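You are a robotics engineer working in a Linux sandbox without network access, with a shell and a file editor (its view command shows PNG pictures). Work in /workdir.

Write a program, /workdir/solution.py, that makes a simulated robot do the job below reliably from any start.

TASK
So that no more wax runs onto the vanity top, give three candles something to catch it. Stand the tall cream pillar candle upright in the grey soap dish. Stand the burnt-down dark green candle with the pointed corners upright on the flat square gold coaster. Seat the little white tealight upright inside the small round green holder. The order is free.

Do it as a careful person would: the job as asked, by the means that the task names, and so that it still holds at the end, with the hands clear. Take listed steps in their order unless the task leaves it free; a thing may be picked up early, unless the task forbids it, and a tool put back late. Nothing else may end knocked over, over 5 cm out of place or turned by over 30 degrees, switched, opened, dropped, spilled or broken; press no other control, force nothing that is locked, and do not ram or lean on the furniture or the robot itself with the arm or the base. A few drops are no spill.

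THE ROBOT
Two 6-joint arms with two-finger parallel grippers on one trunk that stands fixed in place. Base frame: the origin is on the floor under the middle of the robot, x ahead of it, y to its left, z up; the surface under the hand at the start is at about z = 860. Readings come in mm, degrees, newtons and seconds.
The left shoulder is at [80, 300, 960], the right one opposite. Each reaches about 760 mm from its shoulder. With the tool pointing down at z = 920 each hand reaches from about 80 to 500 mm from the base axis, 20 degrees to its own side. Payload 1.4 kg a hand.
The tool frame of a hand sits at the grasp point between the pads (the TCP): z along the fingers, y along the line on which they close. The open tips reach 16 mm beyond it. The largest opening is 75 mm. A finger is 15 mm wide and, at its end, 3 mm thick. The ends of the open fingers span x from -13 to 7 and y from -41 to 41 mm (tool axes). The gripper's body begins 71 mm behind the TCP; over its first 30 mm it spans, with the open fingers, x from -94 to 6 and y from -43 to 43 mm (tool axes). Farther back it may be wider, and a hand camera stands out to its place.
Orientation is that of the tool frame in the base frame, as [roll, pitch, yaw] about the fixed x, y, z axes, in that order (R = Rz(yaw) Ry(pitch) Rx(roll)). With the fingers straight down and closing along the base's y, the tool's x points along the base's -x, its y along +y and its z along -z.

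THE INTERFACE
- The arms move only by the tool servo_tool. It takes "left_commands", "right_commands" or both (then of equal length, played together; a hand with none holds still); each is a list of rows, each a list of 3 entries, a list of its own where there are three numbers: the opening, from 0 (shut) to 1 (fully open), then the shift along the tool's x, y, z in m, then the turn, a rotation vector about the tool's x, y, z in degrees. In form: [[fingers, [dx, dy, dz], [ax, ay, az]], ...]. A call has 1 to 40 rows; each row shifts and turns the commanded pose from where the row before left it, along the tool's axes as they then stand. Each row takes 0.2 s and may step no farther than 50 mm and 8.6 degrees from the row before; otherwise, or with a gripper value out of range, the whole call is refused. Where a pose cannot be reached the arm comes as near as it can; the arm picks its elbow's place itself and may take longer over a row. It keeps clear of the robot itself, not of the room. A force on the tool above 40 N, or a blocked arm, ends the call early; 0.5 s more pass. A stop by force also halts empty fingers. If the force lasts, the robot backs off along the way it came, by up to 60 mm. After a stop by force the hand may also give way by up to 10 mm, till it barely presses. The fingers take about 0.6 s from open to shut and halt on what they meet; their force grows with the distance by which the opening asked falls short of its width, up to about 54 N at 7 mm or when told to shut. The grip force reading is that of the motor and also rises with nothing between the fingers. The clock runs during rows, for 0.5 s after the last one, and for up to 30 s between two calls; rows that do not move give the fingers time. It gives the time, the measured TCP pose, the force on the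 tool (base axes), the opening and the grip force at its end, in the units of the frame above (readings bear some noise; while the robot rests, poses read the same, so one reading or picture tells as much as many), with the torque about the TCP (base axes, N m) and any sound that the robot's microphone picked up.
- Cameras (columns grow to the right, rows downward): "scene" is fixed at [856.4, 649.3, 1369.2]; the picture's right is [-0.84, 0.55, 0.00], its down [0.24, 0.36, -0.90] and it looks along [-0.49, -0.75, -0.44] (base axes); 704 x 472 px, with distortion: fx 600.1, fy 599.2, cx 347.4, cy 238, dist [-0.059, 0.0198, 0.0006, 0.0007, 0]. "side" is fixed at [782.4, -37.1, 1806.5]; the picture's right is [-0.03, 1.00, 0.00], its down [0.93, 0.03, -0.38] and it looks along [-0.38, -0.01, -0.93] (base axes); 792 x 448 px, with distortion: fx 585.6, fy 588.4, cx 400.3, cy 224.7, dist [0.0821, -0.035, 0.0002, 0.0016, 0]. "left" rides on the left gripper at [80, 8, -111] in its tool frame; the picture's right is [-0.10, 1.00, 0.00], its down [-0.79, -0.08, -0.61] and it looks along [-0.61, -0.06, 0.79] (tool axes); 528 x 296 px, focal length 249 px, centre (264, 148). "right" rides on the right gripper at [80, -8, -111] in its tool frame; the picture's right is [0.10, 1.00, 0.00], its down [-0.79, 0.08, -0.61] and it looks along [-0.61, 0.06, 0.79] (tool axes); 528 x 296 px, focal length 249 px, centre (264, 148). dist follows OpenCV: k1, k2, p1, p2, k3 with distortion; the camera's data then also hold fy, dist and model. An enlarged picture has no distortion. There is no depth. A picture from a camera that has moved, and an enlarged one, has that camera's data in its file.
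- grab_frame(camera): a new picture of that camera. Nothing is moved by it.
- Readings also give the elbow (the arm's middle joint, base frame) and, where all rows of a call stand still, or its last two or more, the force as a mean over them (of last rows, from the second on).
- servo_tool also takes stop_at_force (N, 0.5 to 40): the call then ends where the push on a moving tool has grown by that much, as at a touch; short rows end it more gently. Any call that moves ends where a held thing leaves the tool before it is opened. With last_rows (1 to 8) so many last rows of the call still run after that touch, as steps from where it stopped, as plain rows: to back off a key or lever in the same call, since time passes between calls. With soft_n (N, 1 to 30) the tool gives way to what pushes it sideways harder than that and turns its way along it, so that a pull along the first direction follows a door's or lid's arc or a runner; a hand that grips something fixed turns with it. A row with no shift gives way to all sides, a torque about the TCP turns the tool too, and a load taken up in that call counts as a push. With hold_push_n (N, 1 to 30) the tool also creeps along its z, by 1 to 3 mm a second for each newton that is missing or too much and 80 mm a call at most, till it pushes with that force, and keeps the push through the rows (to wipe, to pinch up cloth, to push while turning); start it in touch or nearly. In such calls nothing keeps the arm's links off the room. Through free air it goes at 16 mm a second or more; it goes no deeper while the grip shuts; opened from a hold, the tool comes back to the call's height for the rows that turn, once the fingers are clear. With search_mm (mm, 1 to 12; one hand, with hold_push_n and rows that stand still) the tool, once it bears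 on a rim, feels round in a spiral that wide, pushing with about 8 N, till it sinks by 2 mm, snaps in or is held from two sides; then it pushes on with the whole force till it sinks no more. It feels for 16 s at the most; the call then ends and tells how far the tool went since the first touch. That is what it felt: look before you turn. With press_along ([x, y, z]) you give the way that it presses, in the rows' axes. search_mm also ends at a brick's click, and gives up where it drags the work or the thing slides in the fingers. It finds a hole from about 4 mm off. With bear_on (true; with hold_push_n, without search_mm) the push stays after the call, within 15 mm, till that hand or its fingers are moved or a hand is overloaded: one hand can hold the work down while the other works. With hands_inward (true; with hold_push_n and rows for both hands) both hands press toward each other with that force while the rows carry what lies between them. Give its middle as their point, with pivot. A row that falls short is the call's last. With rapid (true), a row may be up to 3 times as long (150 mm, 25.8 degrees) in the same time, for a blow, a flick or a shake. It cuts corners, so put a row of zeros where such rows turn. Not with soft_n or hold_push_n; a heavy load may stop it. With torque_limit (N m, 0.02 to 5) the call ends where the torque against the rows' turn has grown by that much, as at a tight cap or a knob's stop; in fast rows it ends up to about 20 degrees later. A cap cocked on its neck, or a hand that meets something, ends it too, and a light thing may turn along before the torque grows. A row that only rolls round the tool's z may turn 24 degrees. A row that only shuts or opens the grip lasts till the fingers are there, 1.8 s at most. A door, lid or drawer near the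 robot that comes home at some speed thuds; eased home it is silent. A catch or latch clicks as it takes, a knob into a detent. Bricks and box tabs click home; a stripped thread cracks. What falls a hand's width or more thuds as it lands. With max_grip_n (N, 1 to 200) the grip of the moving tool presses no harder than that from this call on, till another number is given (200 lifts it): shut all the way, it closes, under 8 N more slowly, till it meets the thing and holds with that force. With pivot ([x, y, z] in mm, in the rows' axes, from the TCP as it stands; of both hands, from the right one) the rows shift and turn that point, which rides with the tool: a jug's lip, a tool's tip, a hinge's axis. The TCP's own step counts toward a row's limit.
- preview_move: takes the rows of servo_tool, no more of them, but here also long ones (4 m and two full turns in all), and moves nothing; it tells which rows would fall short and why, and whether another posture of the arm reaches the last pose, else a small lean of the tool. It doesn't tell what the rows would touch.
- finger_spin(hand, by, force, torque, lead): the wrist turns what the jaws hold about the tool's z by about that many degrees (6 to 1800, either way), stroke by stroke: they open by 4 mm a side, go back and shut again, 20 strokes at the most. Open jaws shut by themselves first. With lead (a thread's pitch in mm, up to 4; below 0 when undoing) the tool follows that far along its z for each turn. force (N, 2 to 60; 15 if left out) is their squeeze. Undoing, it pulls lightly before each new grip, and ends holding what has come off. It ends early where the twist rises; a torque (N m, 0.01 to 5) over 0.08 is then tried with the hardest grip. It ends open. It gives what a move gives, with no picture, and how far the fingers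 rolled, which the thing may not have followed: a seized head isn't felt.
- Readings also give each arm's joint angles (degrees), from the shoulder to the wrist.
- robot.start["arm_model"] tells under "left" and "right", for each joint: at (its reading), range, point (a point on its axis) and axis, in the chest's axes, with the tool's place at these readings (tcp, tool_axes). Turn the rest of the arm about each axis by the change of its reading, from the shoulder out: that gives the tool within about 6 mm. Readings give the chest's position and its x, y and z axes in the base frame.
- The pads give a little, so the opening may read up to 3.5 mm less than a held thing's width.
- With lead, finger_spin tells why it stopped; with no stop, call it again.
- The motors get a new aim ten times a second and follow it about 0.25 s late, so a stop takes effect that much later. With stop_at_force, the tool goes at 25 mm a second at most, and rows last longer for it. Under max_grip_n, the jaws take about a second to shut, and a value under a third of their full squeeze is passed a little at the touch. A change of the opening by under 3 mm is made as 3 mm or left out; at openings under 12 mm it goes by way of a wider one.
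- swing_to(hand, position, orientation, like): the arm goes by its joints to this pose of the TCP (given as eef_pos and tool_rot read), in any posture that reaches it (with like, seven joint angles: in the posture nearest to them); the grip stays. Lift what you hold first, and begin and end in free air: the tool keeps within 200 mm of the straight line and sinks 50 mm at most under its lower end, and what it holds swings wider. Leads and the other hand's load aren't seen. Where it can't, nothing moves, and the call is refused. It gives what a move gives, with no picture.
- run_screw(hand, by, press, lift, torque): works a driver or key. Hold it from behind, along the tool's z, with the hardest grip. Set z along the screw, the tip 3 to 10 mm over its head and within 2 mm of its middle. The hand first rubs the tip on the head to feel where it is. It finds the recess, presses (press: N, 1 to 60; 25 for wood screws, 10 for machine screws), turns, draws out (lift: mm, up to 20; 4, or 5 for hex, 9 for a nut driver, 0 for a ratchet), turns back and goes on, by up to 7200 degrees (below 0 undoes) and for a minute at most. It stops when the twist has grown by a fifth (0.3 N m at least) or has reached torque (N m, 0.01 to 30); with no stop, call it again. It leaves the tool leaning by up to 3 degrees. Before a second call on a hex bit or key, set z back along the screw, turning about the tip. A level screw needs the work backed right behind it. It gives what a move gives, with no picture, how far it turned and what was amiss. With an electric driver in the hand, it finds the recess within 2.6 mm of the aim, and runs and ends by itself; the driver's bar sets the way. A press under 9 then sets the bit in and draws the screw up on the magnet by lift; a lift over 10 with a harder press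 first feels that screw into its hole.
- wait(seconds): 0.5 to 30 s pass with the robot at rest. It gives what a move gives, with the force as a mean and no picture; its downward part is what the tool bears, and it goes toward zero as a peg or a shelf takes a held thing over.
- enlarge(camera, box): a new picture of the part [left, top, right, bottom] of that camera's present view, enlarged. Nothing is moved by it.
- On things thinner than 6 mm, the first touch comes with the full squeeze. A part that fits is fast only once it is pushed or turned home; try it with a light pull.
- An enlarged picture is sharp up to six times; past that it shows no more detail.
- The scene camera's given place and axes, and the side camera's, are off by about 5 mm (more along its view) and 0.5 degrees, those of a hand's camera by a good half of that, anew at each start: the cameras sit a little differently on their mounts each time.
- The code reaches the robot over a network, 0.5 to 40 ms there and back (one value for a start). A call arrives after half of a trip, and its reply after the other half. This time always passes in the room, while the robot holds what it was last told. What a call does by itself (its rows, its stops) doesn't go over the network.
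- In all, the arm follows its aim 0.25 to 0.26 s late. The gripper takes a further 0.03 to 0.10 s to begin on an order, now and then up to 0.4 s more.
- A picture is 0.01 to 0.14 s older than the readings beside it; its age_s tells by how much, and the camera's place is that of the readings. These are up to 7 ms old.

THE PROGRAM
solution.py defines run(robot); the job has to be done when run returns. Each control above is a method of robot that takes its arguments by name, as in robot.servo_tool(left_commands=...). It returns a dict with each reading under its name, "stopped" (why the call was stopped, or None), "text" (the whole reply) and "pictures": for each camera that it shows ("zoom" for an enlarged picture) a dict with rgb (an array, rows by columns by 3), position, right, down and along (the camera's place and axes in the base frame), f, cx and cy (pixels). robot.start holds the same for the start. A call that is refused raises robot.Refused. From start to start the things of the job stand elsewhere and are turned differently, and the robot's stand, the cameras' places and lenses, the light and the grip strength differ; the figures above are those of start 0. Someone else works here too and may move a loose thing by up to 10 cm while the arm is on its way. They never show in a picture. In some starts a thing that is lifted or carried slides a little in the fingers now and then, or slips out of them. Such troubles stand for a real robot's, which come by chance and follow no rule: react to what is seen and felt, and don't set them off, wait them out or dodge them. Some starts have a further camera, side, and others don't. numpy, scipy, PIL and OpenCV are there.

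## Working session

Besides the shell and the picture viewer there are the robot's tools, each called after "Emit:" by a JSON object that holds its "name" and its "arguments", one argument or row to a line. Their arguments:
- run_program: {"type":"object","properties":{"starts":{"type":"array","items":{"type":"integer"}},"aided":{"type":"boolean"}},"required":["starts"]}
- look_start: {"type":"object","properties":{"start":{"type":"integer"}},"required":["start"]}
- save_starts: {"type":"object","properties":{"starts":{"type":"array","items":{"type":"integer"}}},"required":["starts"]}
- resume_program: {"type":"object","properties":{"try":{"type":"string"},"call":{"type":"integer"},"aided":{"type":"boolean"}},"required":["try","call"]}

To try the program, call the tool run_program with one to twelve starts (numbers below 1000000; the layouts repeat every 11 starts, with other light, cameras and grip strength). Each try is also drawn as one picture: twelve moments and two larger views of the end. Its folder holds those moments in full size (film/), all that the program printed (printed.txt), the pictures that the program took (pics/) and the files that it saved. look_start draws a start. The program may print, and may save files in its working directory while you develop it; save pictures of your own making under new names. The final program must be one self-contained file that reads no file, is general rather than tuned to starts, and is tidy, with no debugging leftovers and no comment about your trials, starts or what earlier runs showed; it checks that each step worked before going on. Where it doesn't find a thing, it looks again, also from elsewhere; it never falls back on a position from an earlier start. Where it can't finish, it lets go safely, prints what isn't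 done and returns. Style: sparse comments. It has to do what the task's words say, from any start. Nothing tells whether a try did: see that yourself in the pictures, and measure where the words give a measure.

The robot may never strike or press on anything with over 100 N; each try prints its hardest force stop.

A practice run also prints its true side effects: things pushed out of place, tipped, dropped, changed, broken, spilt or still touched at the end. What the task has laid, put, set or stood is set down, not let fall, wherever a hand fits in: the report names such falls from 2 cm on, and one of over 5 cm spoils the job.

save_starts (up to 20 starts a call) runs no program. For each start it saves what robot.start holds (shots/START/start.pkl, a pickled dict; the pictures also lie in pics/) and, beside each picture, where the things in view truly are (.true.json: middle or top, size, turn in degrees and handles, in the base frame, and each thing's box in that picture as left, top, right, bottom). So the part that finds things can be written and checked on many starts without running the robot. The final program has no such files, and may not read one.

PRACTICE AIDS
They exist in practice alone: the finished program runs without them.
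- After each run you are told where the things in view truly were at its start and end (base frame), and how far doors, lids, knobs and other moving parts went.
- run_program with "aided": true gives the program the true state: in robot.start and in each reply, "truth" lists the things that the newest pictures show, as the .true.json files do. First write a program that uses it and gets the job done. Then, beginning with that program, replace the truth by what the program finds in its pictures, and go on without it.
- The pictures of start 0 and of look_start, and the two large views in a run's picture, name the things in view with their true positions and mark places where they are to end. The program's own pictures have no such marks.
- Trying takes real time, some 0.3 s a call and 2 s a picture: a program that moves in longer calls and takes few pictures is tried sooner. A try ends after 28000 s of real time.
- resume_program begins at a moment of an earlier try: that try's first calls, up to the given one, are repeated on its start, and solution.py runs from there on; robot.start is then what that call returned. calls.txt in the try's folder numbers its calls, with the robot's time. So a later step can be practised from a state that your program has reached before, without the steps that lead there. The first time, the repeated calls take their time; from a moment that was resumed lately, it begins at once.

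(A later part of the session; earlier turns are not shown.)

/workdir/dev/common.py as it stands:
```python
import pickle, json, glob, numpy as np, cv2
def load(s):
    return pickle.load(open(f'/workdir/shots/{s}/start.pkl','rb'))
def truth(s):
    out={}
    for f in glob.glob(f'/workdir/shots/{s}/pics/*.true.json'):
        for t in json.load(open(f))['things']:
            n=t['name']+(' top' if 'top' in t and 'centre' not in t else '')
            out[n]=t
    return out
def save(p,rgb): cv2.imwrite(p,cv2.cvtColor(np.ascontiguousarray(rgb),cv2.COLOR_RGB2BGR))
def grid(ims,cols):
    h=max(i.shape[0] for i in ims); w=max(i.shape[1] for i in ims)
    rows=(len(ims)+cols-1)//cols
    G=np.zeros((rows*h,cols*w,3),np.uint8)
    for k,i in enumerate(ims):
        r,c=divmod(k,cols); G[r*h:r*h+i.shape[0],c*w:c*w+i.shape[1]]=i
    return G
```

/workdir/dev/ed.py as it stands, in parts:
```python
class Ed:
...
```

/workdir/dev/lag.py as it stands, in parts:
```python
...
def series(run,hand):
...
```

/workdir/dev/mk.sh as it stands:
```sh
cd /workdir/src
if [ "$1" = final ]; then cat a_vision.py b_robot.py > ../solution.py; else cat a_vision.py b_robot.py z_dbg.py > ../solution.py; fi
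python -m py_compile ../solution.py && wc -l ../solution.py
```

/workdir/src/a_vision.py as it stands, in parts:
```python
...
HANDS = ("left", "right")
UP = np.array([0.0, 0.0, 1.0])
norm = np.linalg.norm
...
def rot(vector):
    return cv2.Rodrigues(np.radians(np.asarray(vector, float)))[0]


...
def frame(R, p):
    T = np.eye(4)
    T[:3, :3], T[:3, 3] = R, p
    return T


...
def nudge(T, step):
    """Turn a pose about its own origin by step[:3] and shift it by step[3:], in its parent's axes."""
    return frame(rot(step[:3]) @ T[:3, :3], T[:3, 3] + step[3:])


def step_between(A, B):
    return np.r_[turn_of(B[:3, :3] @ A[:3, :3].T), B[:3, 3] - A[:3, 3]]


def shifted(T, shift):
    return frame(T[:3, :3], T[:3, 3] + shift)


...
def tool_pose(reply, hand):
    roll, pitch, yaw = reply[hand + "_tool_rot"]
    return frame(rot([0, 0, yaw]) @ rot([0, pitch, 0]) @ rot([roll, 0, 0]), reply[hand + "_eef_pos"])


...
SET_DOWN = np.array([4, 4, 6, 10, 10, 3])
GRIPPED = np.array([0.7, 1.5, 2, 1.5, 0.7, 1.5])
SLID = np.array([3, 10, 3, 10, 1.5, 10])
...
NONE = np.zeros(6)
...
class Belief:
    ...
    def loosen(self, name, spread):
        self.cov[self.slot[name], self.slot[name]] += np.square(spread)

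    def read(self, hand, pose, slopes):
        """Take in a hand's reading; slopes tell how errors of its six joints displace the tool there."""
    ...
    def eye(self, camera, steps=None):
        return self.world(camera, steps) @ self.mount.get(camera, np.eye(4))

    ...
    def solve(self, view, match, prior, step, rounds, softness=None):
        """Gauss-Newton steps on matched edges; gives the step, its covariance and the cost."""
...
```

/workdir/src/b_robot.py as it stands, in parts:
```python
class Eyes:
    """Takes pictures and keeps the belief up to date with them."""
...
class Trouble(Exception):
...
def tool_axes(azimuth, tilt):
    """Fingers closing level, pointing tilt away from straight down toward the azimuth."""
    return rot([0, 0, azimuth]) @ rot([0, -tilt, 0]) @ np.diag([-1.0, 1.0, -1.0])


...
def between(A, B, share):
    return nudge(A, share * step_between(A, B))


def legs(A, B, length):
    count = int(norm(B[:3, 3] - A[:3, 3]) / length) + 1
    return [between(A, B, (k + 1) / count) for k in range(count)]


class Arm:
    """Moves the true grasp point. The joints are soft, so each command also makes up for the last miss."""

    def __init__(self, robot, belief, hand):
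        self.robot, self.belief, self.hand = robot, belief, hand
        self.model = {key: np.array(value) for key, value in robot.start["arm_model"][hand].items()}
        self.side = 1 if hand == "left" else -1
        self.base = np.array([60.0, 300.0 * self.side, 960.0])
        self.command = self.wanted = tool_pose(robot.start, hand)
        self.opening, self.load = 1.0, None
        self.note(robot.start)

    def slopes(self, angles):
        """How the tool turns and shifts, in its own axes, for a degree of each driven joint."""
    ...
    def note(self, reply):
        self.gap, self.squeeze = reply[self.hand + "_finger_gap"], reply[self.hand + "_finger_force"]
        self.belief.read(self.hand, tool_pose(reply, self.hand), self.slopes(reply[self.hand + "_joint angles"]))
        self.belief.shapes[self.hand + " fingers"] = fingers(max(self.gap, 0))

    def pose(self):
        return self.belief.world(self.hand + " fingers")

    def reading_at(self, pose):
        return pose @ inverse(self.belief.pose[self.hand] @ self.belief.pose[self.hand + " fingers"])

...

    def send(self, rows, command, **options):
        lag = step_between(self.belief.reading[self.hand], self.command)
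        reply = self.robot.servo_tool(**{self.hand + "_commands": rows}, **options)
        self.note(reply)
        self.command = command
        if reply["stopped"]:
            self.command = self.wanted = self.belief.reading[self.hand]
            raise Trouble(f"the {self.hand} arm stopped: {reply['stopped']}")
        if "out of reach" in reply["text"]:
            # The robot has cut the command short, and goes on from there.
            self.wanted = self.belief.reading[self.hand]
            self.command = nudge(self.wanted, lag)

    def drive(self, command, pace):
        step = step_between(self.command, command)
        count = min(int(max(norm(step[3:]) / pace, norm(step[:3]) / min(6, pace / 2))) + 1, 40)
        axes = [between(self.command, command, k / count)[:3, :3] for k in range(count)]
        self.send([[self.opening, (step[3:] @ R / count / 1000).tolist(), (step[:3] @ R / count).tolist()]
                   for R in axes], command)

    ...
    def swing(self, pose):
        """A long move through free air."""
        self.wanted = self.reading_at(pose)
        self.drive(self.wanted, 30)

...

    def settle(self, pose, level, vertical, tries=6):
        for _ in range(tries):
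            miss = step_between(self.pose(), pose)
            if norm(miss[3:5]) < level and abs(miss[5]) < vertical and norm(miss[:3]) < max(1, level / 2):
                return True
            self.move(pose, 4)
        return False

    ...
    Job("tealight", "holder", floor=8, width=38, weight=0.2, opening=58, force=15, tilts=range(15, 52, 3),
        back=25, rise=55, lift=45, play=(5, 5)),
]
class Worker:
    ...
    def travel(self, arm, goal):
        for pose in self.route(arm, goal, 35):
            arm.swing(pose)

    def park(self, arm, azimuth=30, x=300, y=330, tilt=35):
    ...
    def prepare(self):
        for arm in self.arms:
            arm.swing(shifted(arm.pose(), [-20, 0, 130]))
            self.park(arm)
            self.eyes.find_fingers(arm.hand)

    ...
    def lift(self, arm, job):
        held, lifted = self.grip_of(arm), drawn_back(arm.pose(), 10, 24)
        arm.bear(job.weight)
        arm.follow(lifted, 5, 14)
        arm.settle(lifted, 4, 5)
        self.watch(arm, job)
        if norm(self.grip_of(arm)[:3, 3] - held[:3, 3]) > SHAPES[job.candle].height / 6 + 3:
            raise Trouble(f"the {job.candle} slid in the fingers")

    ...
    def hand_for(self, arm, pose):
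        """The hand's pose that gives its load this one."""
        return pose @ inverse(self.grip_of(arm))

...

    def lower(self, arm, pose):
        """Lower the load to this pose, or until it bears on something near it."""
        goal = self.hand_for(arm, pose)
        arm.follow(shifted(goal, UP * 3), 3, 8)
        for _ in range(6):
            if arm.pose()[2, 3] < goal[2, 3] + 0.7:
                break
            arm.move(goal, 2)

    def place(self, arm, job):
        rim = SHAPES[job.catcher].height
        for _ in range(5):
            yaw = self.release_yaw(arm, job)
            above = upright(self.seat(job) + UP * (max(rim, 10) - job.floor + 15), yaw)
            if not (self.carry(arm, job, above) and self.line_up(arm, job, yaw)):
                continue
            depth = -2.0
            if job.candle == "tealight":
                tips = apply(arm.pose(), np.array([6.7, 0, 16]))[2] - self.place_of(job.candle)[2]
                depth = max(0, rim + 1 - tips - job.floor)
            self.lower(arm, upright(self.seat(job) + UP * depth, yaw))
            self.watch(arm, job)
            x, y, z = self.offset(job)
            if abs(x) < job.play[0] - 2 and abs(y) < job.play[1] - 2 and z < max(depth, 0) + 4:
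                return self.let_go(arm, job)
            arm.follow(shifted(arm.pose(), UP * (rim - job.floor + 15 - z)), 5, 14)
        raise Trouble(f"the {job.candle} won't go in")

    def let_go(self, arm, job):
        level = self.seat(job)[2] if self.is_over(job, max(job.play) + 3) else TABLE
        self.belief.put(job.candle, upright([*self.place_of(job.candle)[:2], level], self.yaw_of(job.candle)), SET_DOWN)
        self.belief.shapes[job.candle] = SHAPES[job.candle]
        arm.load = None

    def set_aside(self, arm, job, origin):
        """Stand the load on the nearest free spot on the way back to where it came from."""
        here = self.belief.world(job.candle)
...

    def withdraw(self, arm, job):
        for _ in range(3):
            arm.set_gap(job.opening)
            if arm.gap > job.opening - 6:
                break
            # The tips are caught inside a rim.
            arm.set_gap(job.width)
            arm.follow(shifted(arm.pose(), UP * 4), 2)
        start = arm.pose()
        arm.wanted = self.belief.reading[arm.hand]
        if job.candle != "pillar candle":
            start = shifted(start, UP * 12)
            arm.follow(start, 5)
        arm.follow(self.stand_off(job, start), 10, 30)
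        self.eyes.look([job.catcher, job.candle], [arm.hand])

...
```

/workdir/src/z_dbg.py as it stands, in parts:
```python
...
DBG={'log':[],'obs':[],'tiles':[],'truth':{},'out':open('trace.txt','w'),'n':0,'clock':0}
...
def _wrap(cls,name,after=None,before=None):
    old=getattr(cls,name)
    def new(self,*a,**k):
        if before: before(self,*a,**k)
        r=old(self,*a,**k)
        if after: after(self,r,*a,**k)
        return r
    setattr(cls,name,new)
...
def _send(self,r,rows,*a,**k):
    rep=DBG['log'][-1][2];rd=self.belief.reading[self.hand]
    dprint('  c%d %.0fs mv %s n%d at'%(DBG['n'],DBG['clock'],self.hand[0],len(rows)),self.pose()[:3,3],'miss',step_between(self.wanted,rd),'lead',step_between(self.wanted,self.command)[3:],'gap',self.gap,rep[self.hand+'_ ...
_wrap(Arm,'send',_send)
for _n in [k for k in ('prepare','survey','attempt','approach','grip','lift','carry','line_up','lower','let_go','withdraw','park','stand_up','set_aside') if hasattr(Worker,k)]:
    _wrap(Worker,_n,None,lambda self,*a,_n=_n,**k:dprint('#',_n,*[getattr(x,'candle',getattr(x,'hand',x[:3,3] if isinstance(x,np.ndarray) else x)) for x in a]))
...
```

```bash
cd /workdir; cp -r src src_v2; cat > dev/exp_ctl.py <<'E'

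np.set_printoptions(precision=1,suppress=True,linewidth=200)
class Arm2(Arm):
    band=np.array([0.15,0.7,0.25,0.15,0.25,0.1]);gain=1.0
    def joints(self,A,B):
        R=self.belief.reading[self.hand][:3,:3]
        return np.linalg.solve(self.belief.slopes[self.hand],(step_between(A,B).reshape(2,3)@R).ravel())
    def send(self,rows,command,**o):
        before=self.belief.reading[self.hand]
        Arm.send(self,rows,command,**o)
        now=self.belief.reading[self.hand]
        lag,moved=self.joints(now,self.command),self.joints(before,now)
        c=getattr(self,'centre',np.zeros(6))
        new=np.where(abs(moved)>0.2,lag-self.band*np.sign(moved),c.clip(lag-self.band,lag+self.band))
        self.centre=c+self.gain*(new-c)
    def move(self,pose,pace):
        self.wanted=self.reading_at(pose);now=self.belief.reading[self.hand]
        lead=self.centre+self.band*np.clip(self.joints(now,self.wanted)/0.2,-1,1)
        self.drive(nudge(self.wanted,((self.belief.slopes[self.hand]@lead).reshape(2,3)@now[:3,:3].T).ravel()),pace)
def run(robot):
    eyes=Eyes(robot);b=eyes.belief
    arm=Arm2(robot,b,'right')
    arm.swing(shifted(arm.pose(),[-20,0,130]))
    rng=np.random.default_rng(1)
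    spots=[(np.array([rng.uniform(430,570),rng.uniform(-260,-150),960]),rng.uniform(25,45),rng.uniform(0,360)) for _ in range(8)]
    for label,move,gain,pace in (('old',Arm.move,1,4),('joint.7',Arm2.move,.7,4),('joint.7slow',Arm2.move,.7,1.5)):
        arm.move=move.__get__(arm);arm.gain=gain;res=[]
        for p,tilt,d in spots:
            G=frame(tool_axes(5,tilt),p)
            arm.swing(shifted(G,rot(UP*d)@[40,0,25]))
            arm.move(shifted(G,UP*25),12)
            n=0
            for n in range(9):
                m=step_between(shifted(G,UP*9),arm.pose())
                if norm(m[3:5])<.8 and abs(m[5])<2.5: break
                arm.move(shifted(G,UP*9),pace)
            ms=[]
            for z in (6,3,0,-2,-2,-2):
                arm.move(shifted(G,UP*z),min(pace,3));m=step_between(G,arm.pose());ms.append(m[3:])
                if m[5]<.7:break
            print(label,n,*ms);res.append((n,norm(ms[-1][:2])))
        print('==',label,np.mean(res,0))
E
cat src/a_vision.py src/b_robot.py dev/exp_ctl.py > solution.py
```

```text
(no output)
```

Emit:
{"name": "run_program", "arguments": {
  "starts": [3]
}}

```text
start 3: the program ran to its end; ended at 228 s after 187 calls; force stops 0; side effects: none; picture: runs/010_start3/film.png
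truly, at the start (base frame, mm): pillar candle middle [617.0, 230.0, 919.0], turned 68.0 degrees; soap dish middle [412.0, 340.0, 872.0], turned 60.0 degrees; burnt-down candle middle [600.0, 18.0, 892.0], turned -90.0 degrees; candle coaster middle [540.0, -120.0, 861.0], turned -90.0 degrees; tealight middle [433.0, 9.0, 868.0], turned -47.0 degrees; tealight holder top [410.0, 114.0, 868.0], turned -121.0 degrees; lighter safety slide middle [440.0, -384.0, 882.0], slid to 0.0 (shut 0.0, open 10.0); candle lighter middle [440.0, -454.0, 870.0], turned -90.0 degrees; lighter button middle [440.0, -434.0, 884.0], slid to -0.0 (shut 0.0, open 5.0); plastic scraper middle [520.0, -385.0, 867.0], turned -90.0 degrees; tealight holder middle [410.0, 114.0, 873.0], turned -121.0 degrees; small dish middle [655.0, -245.0, 875.0], turned -90.0 degrees; corner cabinet drawer middle [650.0, -405.0, 737.0], slid to 0.0 (shut 0.0, open 615.0); hair dryer middle [716.0, -489.0, 883.0], turned -90.0 degrees; cool shot button middle [701.0, -508.0, 887.0], slid to -0.0 (shut 0.0, open 4.0); hair dryer switch middle [712.0, -529.0, 907.0], slid to 0.0 (shut 0.0, open 28.0)
truly, at the end (base frame, mm): pillar candle middle [617.0, 230.0, 919.0], turned 68.0 degrees; soap dish middle [412.0, 340.0, 872.0], turned 60.0 degrees; burnt-down candle middle [600.0, 18.0, 892.0], turned -90.0 degrees; candle coaster middle [540.0, -120.0, 861.0], turned -90.0 degrees; tealight middle [433.0, 9.0, 868.0], turned -47.0 degrees; tealight holder top [410.0, 114.0, 868.0], turned -121.0 degrees; tealight holder middle [410.0, 114.0, 873.0], turned -121.0 degrees; small dish middle [655.0, -245.0, 875.0], turned -90.0 degrees; plastic scraper middle [520.0, -385.0, 867.0], turned -90.0 degrees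; candle lighter middle [440.0, -454.0, 870.0], turned -90.0 degrees; lighter button middle [440.0, -434.0, 884.0], slid to -0.0 (shut 0.0, open 5.0); soap pump middle [797.0, -172.0, 1003.0], slid to -0.0 (shut 0.0, open 9.0); bath oil cap middle [789.0, -241.0, 975.0], turned -125.0 degrees; hand soap bottle middle [798.0, -172.0, 924.0], turned -117.0 degrees; bath oil bottle middle [789.0, -241.0, 919.0], turned -125.0 degrees; mouthwash cap middle [815.0, -120.0, 970.0], turned -130.0 degrees
truly, parts that move: lighter safety slide slides from 0 (shut) to 10 (open) mm: 0 at the start, 0 to 0 on the way, 0 at the end; lighter button slides from 0 (shut) to 5 (open) mm: -0 at the start, -0 to -0 on the way, -0 at the end; corner cabinet drawer slides from 0 (shut) to 615 (open) mm: 0 at the start, 0 to 0 on the way, 0 at the end; cool shot button slides from 0 (shut) to 4 (open) mm: -0 at the start, -0 to -0 on the way, -0 at the end; hair dryer switch slides from 0 (shut) to 28 (open) mm: 0 at the start, 0 to 0 on the way, 0 at the end; top vanity drawer slides from 0 (shut) to 615 (open) mm: 0 at the start, 0 to 0 on the way, 0 at the end; soap pump slides from 0 (shut) to 9 (open) mm: -0 at the start, -0 to -0 on the way, -0 at the end
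old 2 [-0.4  0.3  6. ] [-0.8  0.5  5.5] [0.6 0.6 4.2] [ 0.3 -1.2 -1.1]
old 3 [0.6 0.3 6.8] [-0.7  0.1  3.3] [-0.9  0.  -0.5]
old 2 [-0.   0.3  6.1] [-0.8  0.2  2.8] [0.3 0.2 1.1] [ 0.4  0.3 -2.5]
old 3 [-0.8 -0.3  5.5] [0.3 0.3 2.8] [ 0.2  0.7 -0.2]
old 4 [0.3 0.1 6.7] [-0.3 -0.4  3.5] [ 0.3 -0.4  1.4] [ 0.8 -0.1  0.7] [-1.1  0.3 -1.4]
old 1 [-0.7  0.5  4.6] [0.2 0.6 4.4] [ 0.1 -0.2 -0.2]
old 2 [-0.1 -0.   6.5] [0.8 0.2 3.8] [-0.  -0.2  0. ]
old 3 [1.  0.9 6.1] [1.1 1.  5.6] [0.1 0.2 1.7] [-0.7  0.1 -0.9]
== old [2.5 0.7]
joint.7 1 [-0.6 -0.1  2.5] [-0.6 -0.2  2.4] [0.6 0.  2.5] [ 0.1  0.  -0.1]
joint.7 1 [0.  0.2 5.8] [ 0.7 -0.6  3.9] [-0.4 -0.3  0.1]
joint.7 2 [ 0.2 -0.4  6. ] [ 0.3 -0.7  4.6] [ 0.6  0.3 -0.2]
joint.7 1 [-0.3 -0.1  8.1] [1.  0.9 4. ] [0.6 0.1 3.6] [-0.6  0.2 -2.7]
joint.7 1 [-0.4 -0.6  4.7] [ 0.  -0.2  1.3] [-0.4 -0.4 -1.4]
joint.7 1 [ 0.4 -0.3  8.1] [-0.1 -0.1  3.1] [-0.6 -0.1  0.3]
joint.7 4 [-1.4  0.1  4.2] [-0.6 -0.4  1.2] [-0.6 -0.3  1.1] [ 1.   0.2 -0.3]
joint.7 4 [-0.1 -0.1  6.4] [-0.4 -0.1  4.8] [-0.4  0.  -1.1]
== joint.7 [1.9 0.5]
joint.7slow 1 [ 0.2 -1.   5.7] [1.1 0.1 2.5] [-0.2 -0.9 -1.6]
joint.7slow 4 [ 0.8 -0.5  7. ] [-0.3  0.3  3.5] [-0.4  0.4 -0.7]
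joint.7slow 5 [-1.  -0.5  6. ] [-0.   0.5  4.3] [-0.7  0.2 -1.2]
joint.7slow 1 [-0.4  0.6  5.9] [0.7 0.8 4.6] [0.3 0.3 0. ]
joint.7slow 4 [0.1 0.8 7.6] [-0.5 -0.   3.5] [-1.2  0.9 -2. ]
joint.7slow 2 [0.3 0.5 8.5] [0.1 1.1 2.7] [ 0.5 -0.2  1.8] [-1.5 -0.2 -2.5]
joint.7slow 2 [-0.2  0.1  5.5] [1.  2.2 5.1] [-0.8 -0.  -2.5]
joint.7slow 3 [ 0.2 -0.2  6.1] [ 0.3 -0.2  5.4] [0.2 0.1 0.3]
== joint.7slow [2.8 0.8]
```

```bash
cd /workdir/dev; cat tiles.py; python tiles.py 009_start6 78 79 80 81 87 89 91 93 95 97 99 101 103 106 108 109; cat > lag3.py <<'E'
from lag import *
import glob,os
np.set_printoptions(precision=3,suppress=True,linewidth=200)
band=np.array([0.15,0.8,0.3,0.2,0.25,0.1])
for d in sorted(glob.glob('../runs/009*')):
  for hand in HANDS:
    S=series(os.path.basename(d),hand)
    model={k:np.array(v) for k,v in pickle.load(open(d+'/log.pkl','rb'))[0][2]['arm_model'][hand].items()}
    for lab,lo,hi,w in (('pillar',60.6,67,3.7),('green',55,60.6,.9),('free',74,76,1)):
        c=[[] for _ in range(6)];Jz=[]
        for n,q,dq,lag,gap,bad in S:
            if bad: break
            if lo<gap<hi and abs(dq).max()<9:
                Jz.append(slopes(model,np.insert(q,2,0))[5])
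                for j in range(6):
                    if abs(dq[j])>.25:c[j].append(lag[j]-band[j]*np.sign(dq[j]))
        if len(Jz)>5:
            m=np.array([np.median(x) if x else np.nan for x in c]);Jz=np.mean(Jz,0)
            print(os.path.basename(d),hand[0],lab,m,'Jz',Jz.round(1),(m/Jz/w)[1:4] if lab!='free' else '')
E
python lag3.py
```

```text
import sys,pickle,glob
from common import *
d=glob.glob('/workdir/runs/'+sys.argv[1]+'*')[0] if not sys.argv[1].startswith('/') else sys.argv[1]
T=pickle.load(open(d+'/tiles.pkl','rb'));idx=[]
for a in sys.argv[2:]:
    if '-' in a: x,y=map(int,a.split('-'));idx+=range(x,y+1)
    else: idx.append(int(a))
save('/tmp/a.png',grid([cv2.imdecode(T[i],1) for i in idx if i<len(T)],8))
009_start2 l pillar [-0.173 -1.631 -0.613 -2.684 -0.091 -0.103] Jz [ 0.  -8.  -6.4 -2.  -0.1 -0. ] [0.055 0.026 0.354]
009_start2 l green [   nan -0.656  0.601 -0.487 -0.063  0.196] Jz [ 0.  -8.2 -5.3 -0.9 -0.1  0. ] [ 0.089 -0.127  0.598]
009_start2 l free [-0.293 -0.234  0.284 -0.079  0.149  0.006] Jz [ 0.  -8.1 -6.4 -2.  -0.  -0. ] 
009_start2 r green [-0.039 -0.501 -0.046 -0.613  0.174  0.257] Jz [ 0.  -8.8 -6.5 -2.4  0.4  0. ] [0.064 0.008 0.285]
009_start2 r free [ 0.006 -0.109 -0.202  0.141  0.044  0.148] Jz [ 0.  -9.1 -6.5 -2.2  0.5  0. ] 
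009_start3 l pillar [ 0.203 -1.388 -1.053 -2.253  0.12   0.11 ] Jz [ 0.  -7.3 -6.4 -2.   0.  -0. ] [0.051 0.045 0.299]
009_start3 l green [ 0.066  0.19  -0.295  0.186 -0.051  0.446] Jz [ 0.  -7.2 -4.9 -0.6  0.  -0. ] [-0.029  0.066 -0.366]
009_start3 l free [ 0.117  0.002 -0.391  0.229  0.189  0.513] Jz [ 0.  -7.2 -6.4 -2.   0.  -0. ] 
009_start3 r green [-0.159 -0.581 -0.27  -0.569  0.186  0.131] Jz [ 0.  -9.3 -6.4 -2.2  0.3  0. ] [0.07  0.047 0.294]
009_start3 r free [-0.087  0.246 -0.516  0.481 -0.05   0.173] Jz [ 0.  -9.  -6.4 -2.1  0.4  0. ] 
009_start6 l pillar [   nan -1.836 -0.726 -2.123 -0.505 -0.236] Jz [ 0.  -7.5 -6.  -1.7 -0.   0. ] [0.066 0.033 0.341]
009_start6 l free [-0.034 -0.014  0.039  0.066  0.025  0.235] Jz [ 0.  -7.2 -6.1 -1.8 -0.   0. ] 
009_start6 r green [ 0.011 -0.269 -0.024 -0.197  0.008  0.014] Jz [ 0.  -7.9 -5.5 -1.3  0.3 -0. ] [0.038 0.005 0.169]
009_start6 r free [ 0.042 -0.152 -0.055  0.004  0.102  0.004] Jz [ 0.  -8.7 -6.  -1.7  0.5 -0. ] 
009_start9 l pillar [ 0.055 -1.924 -0.462 -2.308 -0.054 -0.267] Jz [ 0.  -9.4 -6.3 -1.9  0.  -0. ] [0.055 0.02  0.324]
009_start9 l free [   nan -0.054 -0.277  0.138  0.324  0.072] Jz [ 0.  -8.5 -6.4 -2.   0.  -0. ] 
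009_start9 r green [-0.104 -0.767  0.473 -0.913  0.179 -0.316] Jz [  0.  -11.   -7.   -2.6   0.5  -0. ] [ 0.078 -0.075  0.383]
009_start9 r free [ 0.068 -0.193  0.178 -0.447  0.206 -0.089] Jz [  0.  -10.5  -7.   -2.6   0.7  -0. ] /workdir/dev/lag3.py:19: RuntimeWarning: divide by zero encountered in divide
  print(os.path.basename(d),hand[0],lab,m,'Jz',Jz.round(1),(m/Jz/w)[1:4] if lab!='free' else '')
```

View /tmp/a.png

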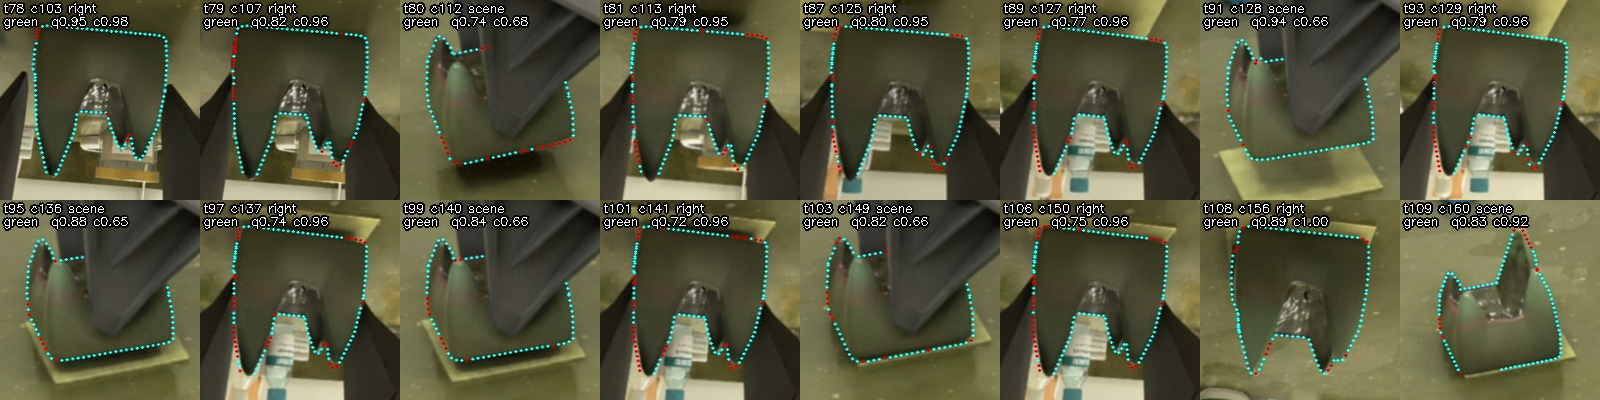

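```bash
cd /workdir/dev; cat ed.py; python - <<'E'
from ed import Ed
r=Ed('b_robot.py')
r('''class Arm:
    """Moves the true grasp point. The joints are soft, so each command also makes up for the last miss."""
''','''FRICTION = np.array([0.15, 0.7, 0.25, 0.15, 0.25, 0.1])
SOFTNESS = np.array([0.057, 0.057, 0.03, 0.32, 0.32, 0.32])


class Arm:
    """Moves the true grasp point. Each command leads the soft joints by their sag and their friction."""
''')
r('''        self.command = self.wanted = tool_pose(robot.start, hand)
        self.opening, self.load = 1.0, None
''','''        self.command = tool_pose(robot.start, hand)
        self.opening, self.load, self.sag = 1.0, None, NONE
''')
r('''        self.belief.read(self.hand, tool_pose(reply, self.hand), self.slopes(reply[self.hand + "_joint angles"]))
''','''        self.angles = np.array(reply[self.hand + "_joint angles"])
        self.belief.read(self.hand, tool_pose(reply, self.hand), self.slopes(self.angles))
''')
r.between('    def send(self, rows','    def settle(self','''    def rates(self):
        """The slopes in the base's axes."""
        return np.kron(np.eye(2), self.belief.reading[self.hand][:3, :3]) @ self.belief.slopes[self.hand]

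    def joint_turns(self, reading):
        return np.linalg.lstsq(self.rates(), step_between(self.belief.reading[self.hand], reading), rcond=1e-3)[0]

    def send(self, rows, command, **options):
        before, lag = self.angles, step_between(self.belief.reading[self.hand], self.command)
        reply = self.robot.servo_tool(**{self.hand + "_commands": rows}, **options)
        self.note(reply)
        if reply["stopped"]:
            self.command = self.belief.reading[self.hand]
            raise Trouble(f"the {self.hand} arm stopped: {reply['stopped']}")
        if "out of reach" in reply["text"]:
            # The robot has cut the command short, and goes on from there.
            self.command = nudge(self.belief.reading[self.hand], lag)
            return
        self.command = command
        # A joint that has moved lags by its sag and its friction; one that has stuck, by less.
        lag, moved = self.joint_turns(command), np.delete(self.angles - before, 2)
        sag = np.where(abs(moved) > 0.25, lag - FRICTION * np.sign(moved),
                       self.sag.clip(lag - FRICTION, lag + FRICTION))
        self.sag = (0.3 * self.sag + 0.7 * sag).clip(-4, 4)

    def move(self, pose, pace):
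        wanted = self.reading_at(pose)
        lead = self.sag + FRICTION * (self.joint_turns(wanted) / 0.2).clip(-1, 1)
        command = nudge(wanted, self.rates() @ lead)
        step = step_between(self.command, command)
        count = min(int(max(norm(step[3:]) / pace, norm(step[:3]) / min(6, pace / 2))) + 1, 40)
        axes = [between(self.command, command, k / count)[:3, :3] for k in range(count)]
        self.send([[self.opening, (step[3:] @ R / count / 1000).tolist(), (step[:3] @ R / count).tolist()]
                   for R in axes], command)

    def follow(self, pose, pace, leg=40):
        for end in legs(self.pose(), pose, leg):
            self.move(end, pace)

    def bear(self, newtons):
        """Expect the sag that this weight causes."""
        self.sag = newtons * SOFTNESS * self.rates()[5]

''')
r('''            arm.swing(pose)
''','''            arm.move(pose, 30)
''')
r('''            arm.swing(shifted(arm.pose(), [-20, 0, 130]))''','''            arm.move(shifted(arm.pose(), [-20, 0, 130]), 30)''')
r('''        arm.bear(job.weight)
        arm.follow(lifted, 5, 14)
        arm.settle(lifted, 4, 5)
''','''        arm.bear(job.weight)
        arm.follow(lifted, 5, 14)
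        arm.settle(lifted, 4, 5)
        self.belief.loosen(arm.hand, job.weight * np.repeat([0.25, 0.6], 3))
        self.belief.loosen(job.candle, GRIPPED)
''')
r.between('    def lower(self','    def place(self','''    def lower(self, arm, pose):
        """Lower the load to this pose, or until it bears on something."""
        goal, stalls = self.hand_for(arm, pose), 0
        height = arm.pose()[2, 3] - goal[2, 3]
        while height > 1 and stalls < 3:
            arm.move(shifted(goal, UP * max(-1, height - 5)), 3)
            before, height = height, arm.pose()[2, 3] - goal[2, 3]
            stalls += before - height < 1

''')
r('''            depth = -2.0
''','''            depth = 0
''')
r('''            if abs(x) < job.play[0] - 2 and abs(y) < job.play[1] - 2 and z < max(depth, 0) + 4:
                return self.let_go(arm, job)
''','''            if abs(x) < job.play[0] - 3 and abs(y) < job.play[1] - 3 and z < depth + 4:
                return self.let_go(arm, job)
            arm.bear(job.weight)
''')
r('''        arm.load = None

''','''        arm.load = None
        arm.bear(0)

''')
r('''    def withdraw(self, arm, job):
        for _ in range(3):
''','''    def withdraw(self, arm, job):
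        if job.weight > 2:
            arm.move(arm.pose(), 4)
            self.belief.loosen(arm.hand, job.weight * np.repeat([0.25, 0.6], 3))
        for _ in range(3):
''')
r('''        arm.wanted = self.belief.reading[arm.hand]
''','')
r('back=25, rise=55, lift=45, play=(5, 5)),','back=25, rise=55, lift=45, play=(6, 6)),')
v=Ed('a_vision.py')
v('GRIPPED = np.array([0.7, 1.5, 2, 1.5, 0.7, 1.5])','GRIPPED = np.array([1.5, 1.5, 2, 1.5, 1, 1.5])')
z=Ed('z_dbg.py')
z("""'miss',step_between(self.wanted,rd),'lead',step_between(self.wanted,self.command)[3:]""","""'miss',step_between(DBG.get('goal',self.pose()),self.pose()),'sag',self.sag[1:4]""")
z("_wrap(Arm,'send',_send)","_wrap(Arm,'send',_send)\n_wrap(Arm,'move',None,lambda self,pose,pace:DBG.update(goal=pose))")
E
grep -n "wanted\|swing\|\.drive" ../src/*.py; grep -n "lift" ../src/b_robot.py; bash mk.sh
```

```text
class Ed:
    def __init__(s,f): s.f='/workdir/src/'+f;s.s=open(s.f).read()
    def __call__(s,a,b):
        assert s.s.count(a)==1,(s.s.count(a),a)
        s.s=s.s.replace(a,b);open(s.f,'w').write(s.s)
    def between(s,a,b,new):
        assert s.s.count(a)==1,(s.s.count(a),a)
        i=s.s.index(a);j=s.s.index(b,i+len(a)) if b else len(s.s)
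        s.s=s.s[:i]+new+s.s[j:];open(s.f,'w').write(s.s)
../src/b_robot.py:245:        wanted = self.reading_at(pose)
../src/b_robot.py:246:        lead = self.sag + FRICTION * (self.joint_turns(wanted) / 0.2).clip(-1, 1)
../src/b_robot.py:247:        command = nudge(wanted, self.rates() @ lead)
288:Job = namedtuple("Job", "candle catcher floor width weight opening force tilts back rise lift play")
291:        back=80, rise=15, lift=60, play=(18, 7)),
293:        back=60, rise=55, lift=36, play=(6, 6)),
295:        back=25, rise=55, lift=45, play=(6, 6)),
340:        for lift, detour in sorted(options, key=lambda o: o[0] + abs(o[1]) / 4):
341:            level = min(start[2, 3], goal[2, 3]) + lift
418:        if self.camera_height(pose) < 7 or not all(arm.reaches(p) for p in way + [drawn_back(pose, 12, job.lift)]):
505:    def lift(self, arm, job):
506:        held, lifted = self.grip_of(arm), drawn_back(arm.pose(), 10, 24)
508:        arm.follow(lifted, 5, 14)
509:        arm.settle(lifted, 4, 5)
656:            all(self.tries(step, arm, job) for step in (self.grip, self.lift, self.place))
1255 ../solution.py
```

```bash
cd /workdir/dev; python - <<'E'
from ed import Ed
r=Ed('b_robot.py')
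r.between('    def lower(self','    def place(self','''    def lower(self, arm, pose):
        """Lower the load to this pose, or until it bears on something."""
        goal = self.hand_for(arm, pose)
        heights = [np.inf] * 3
        for _ in range(14):
            heights.append(arm.pose()[2, 3] - goal[2, 3])
            if heights[-1] < 1 or heights[-4] - heights[-1] < 1.5:
                break
            arm.move(shifted(goal, UP * max(-1, heights[-1] - 5)), 3)

''')
E
bash mk.sh
```

```text
1256 ../solution.py
```

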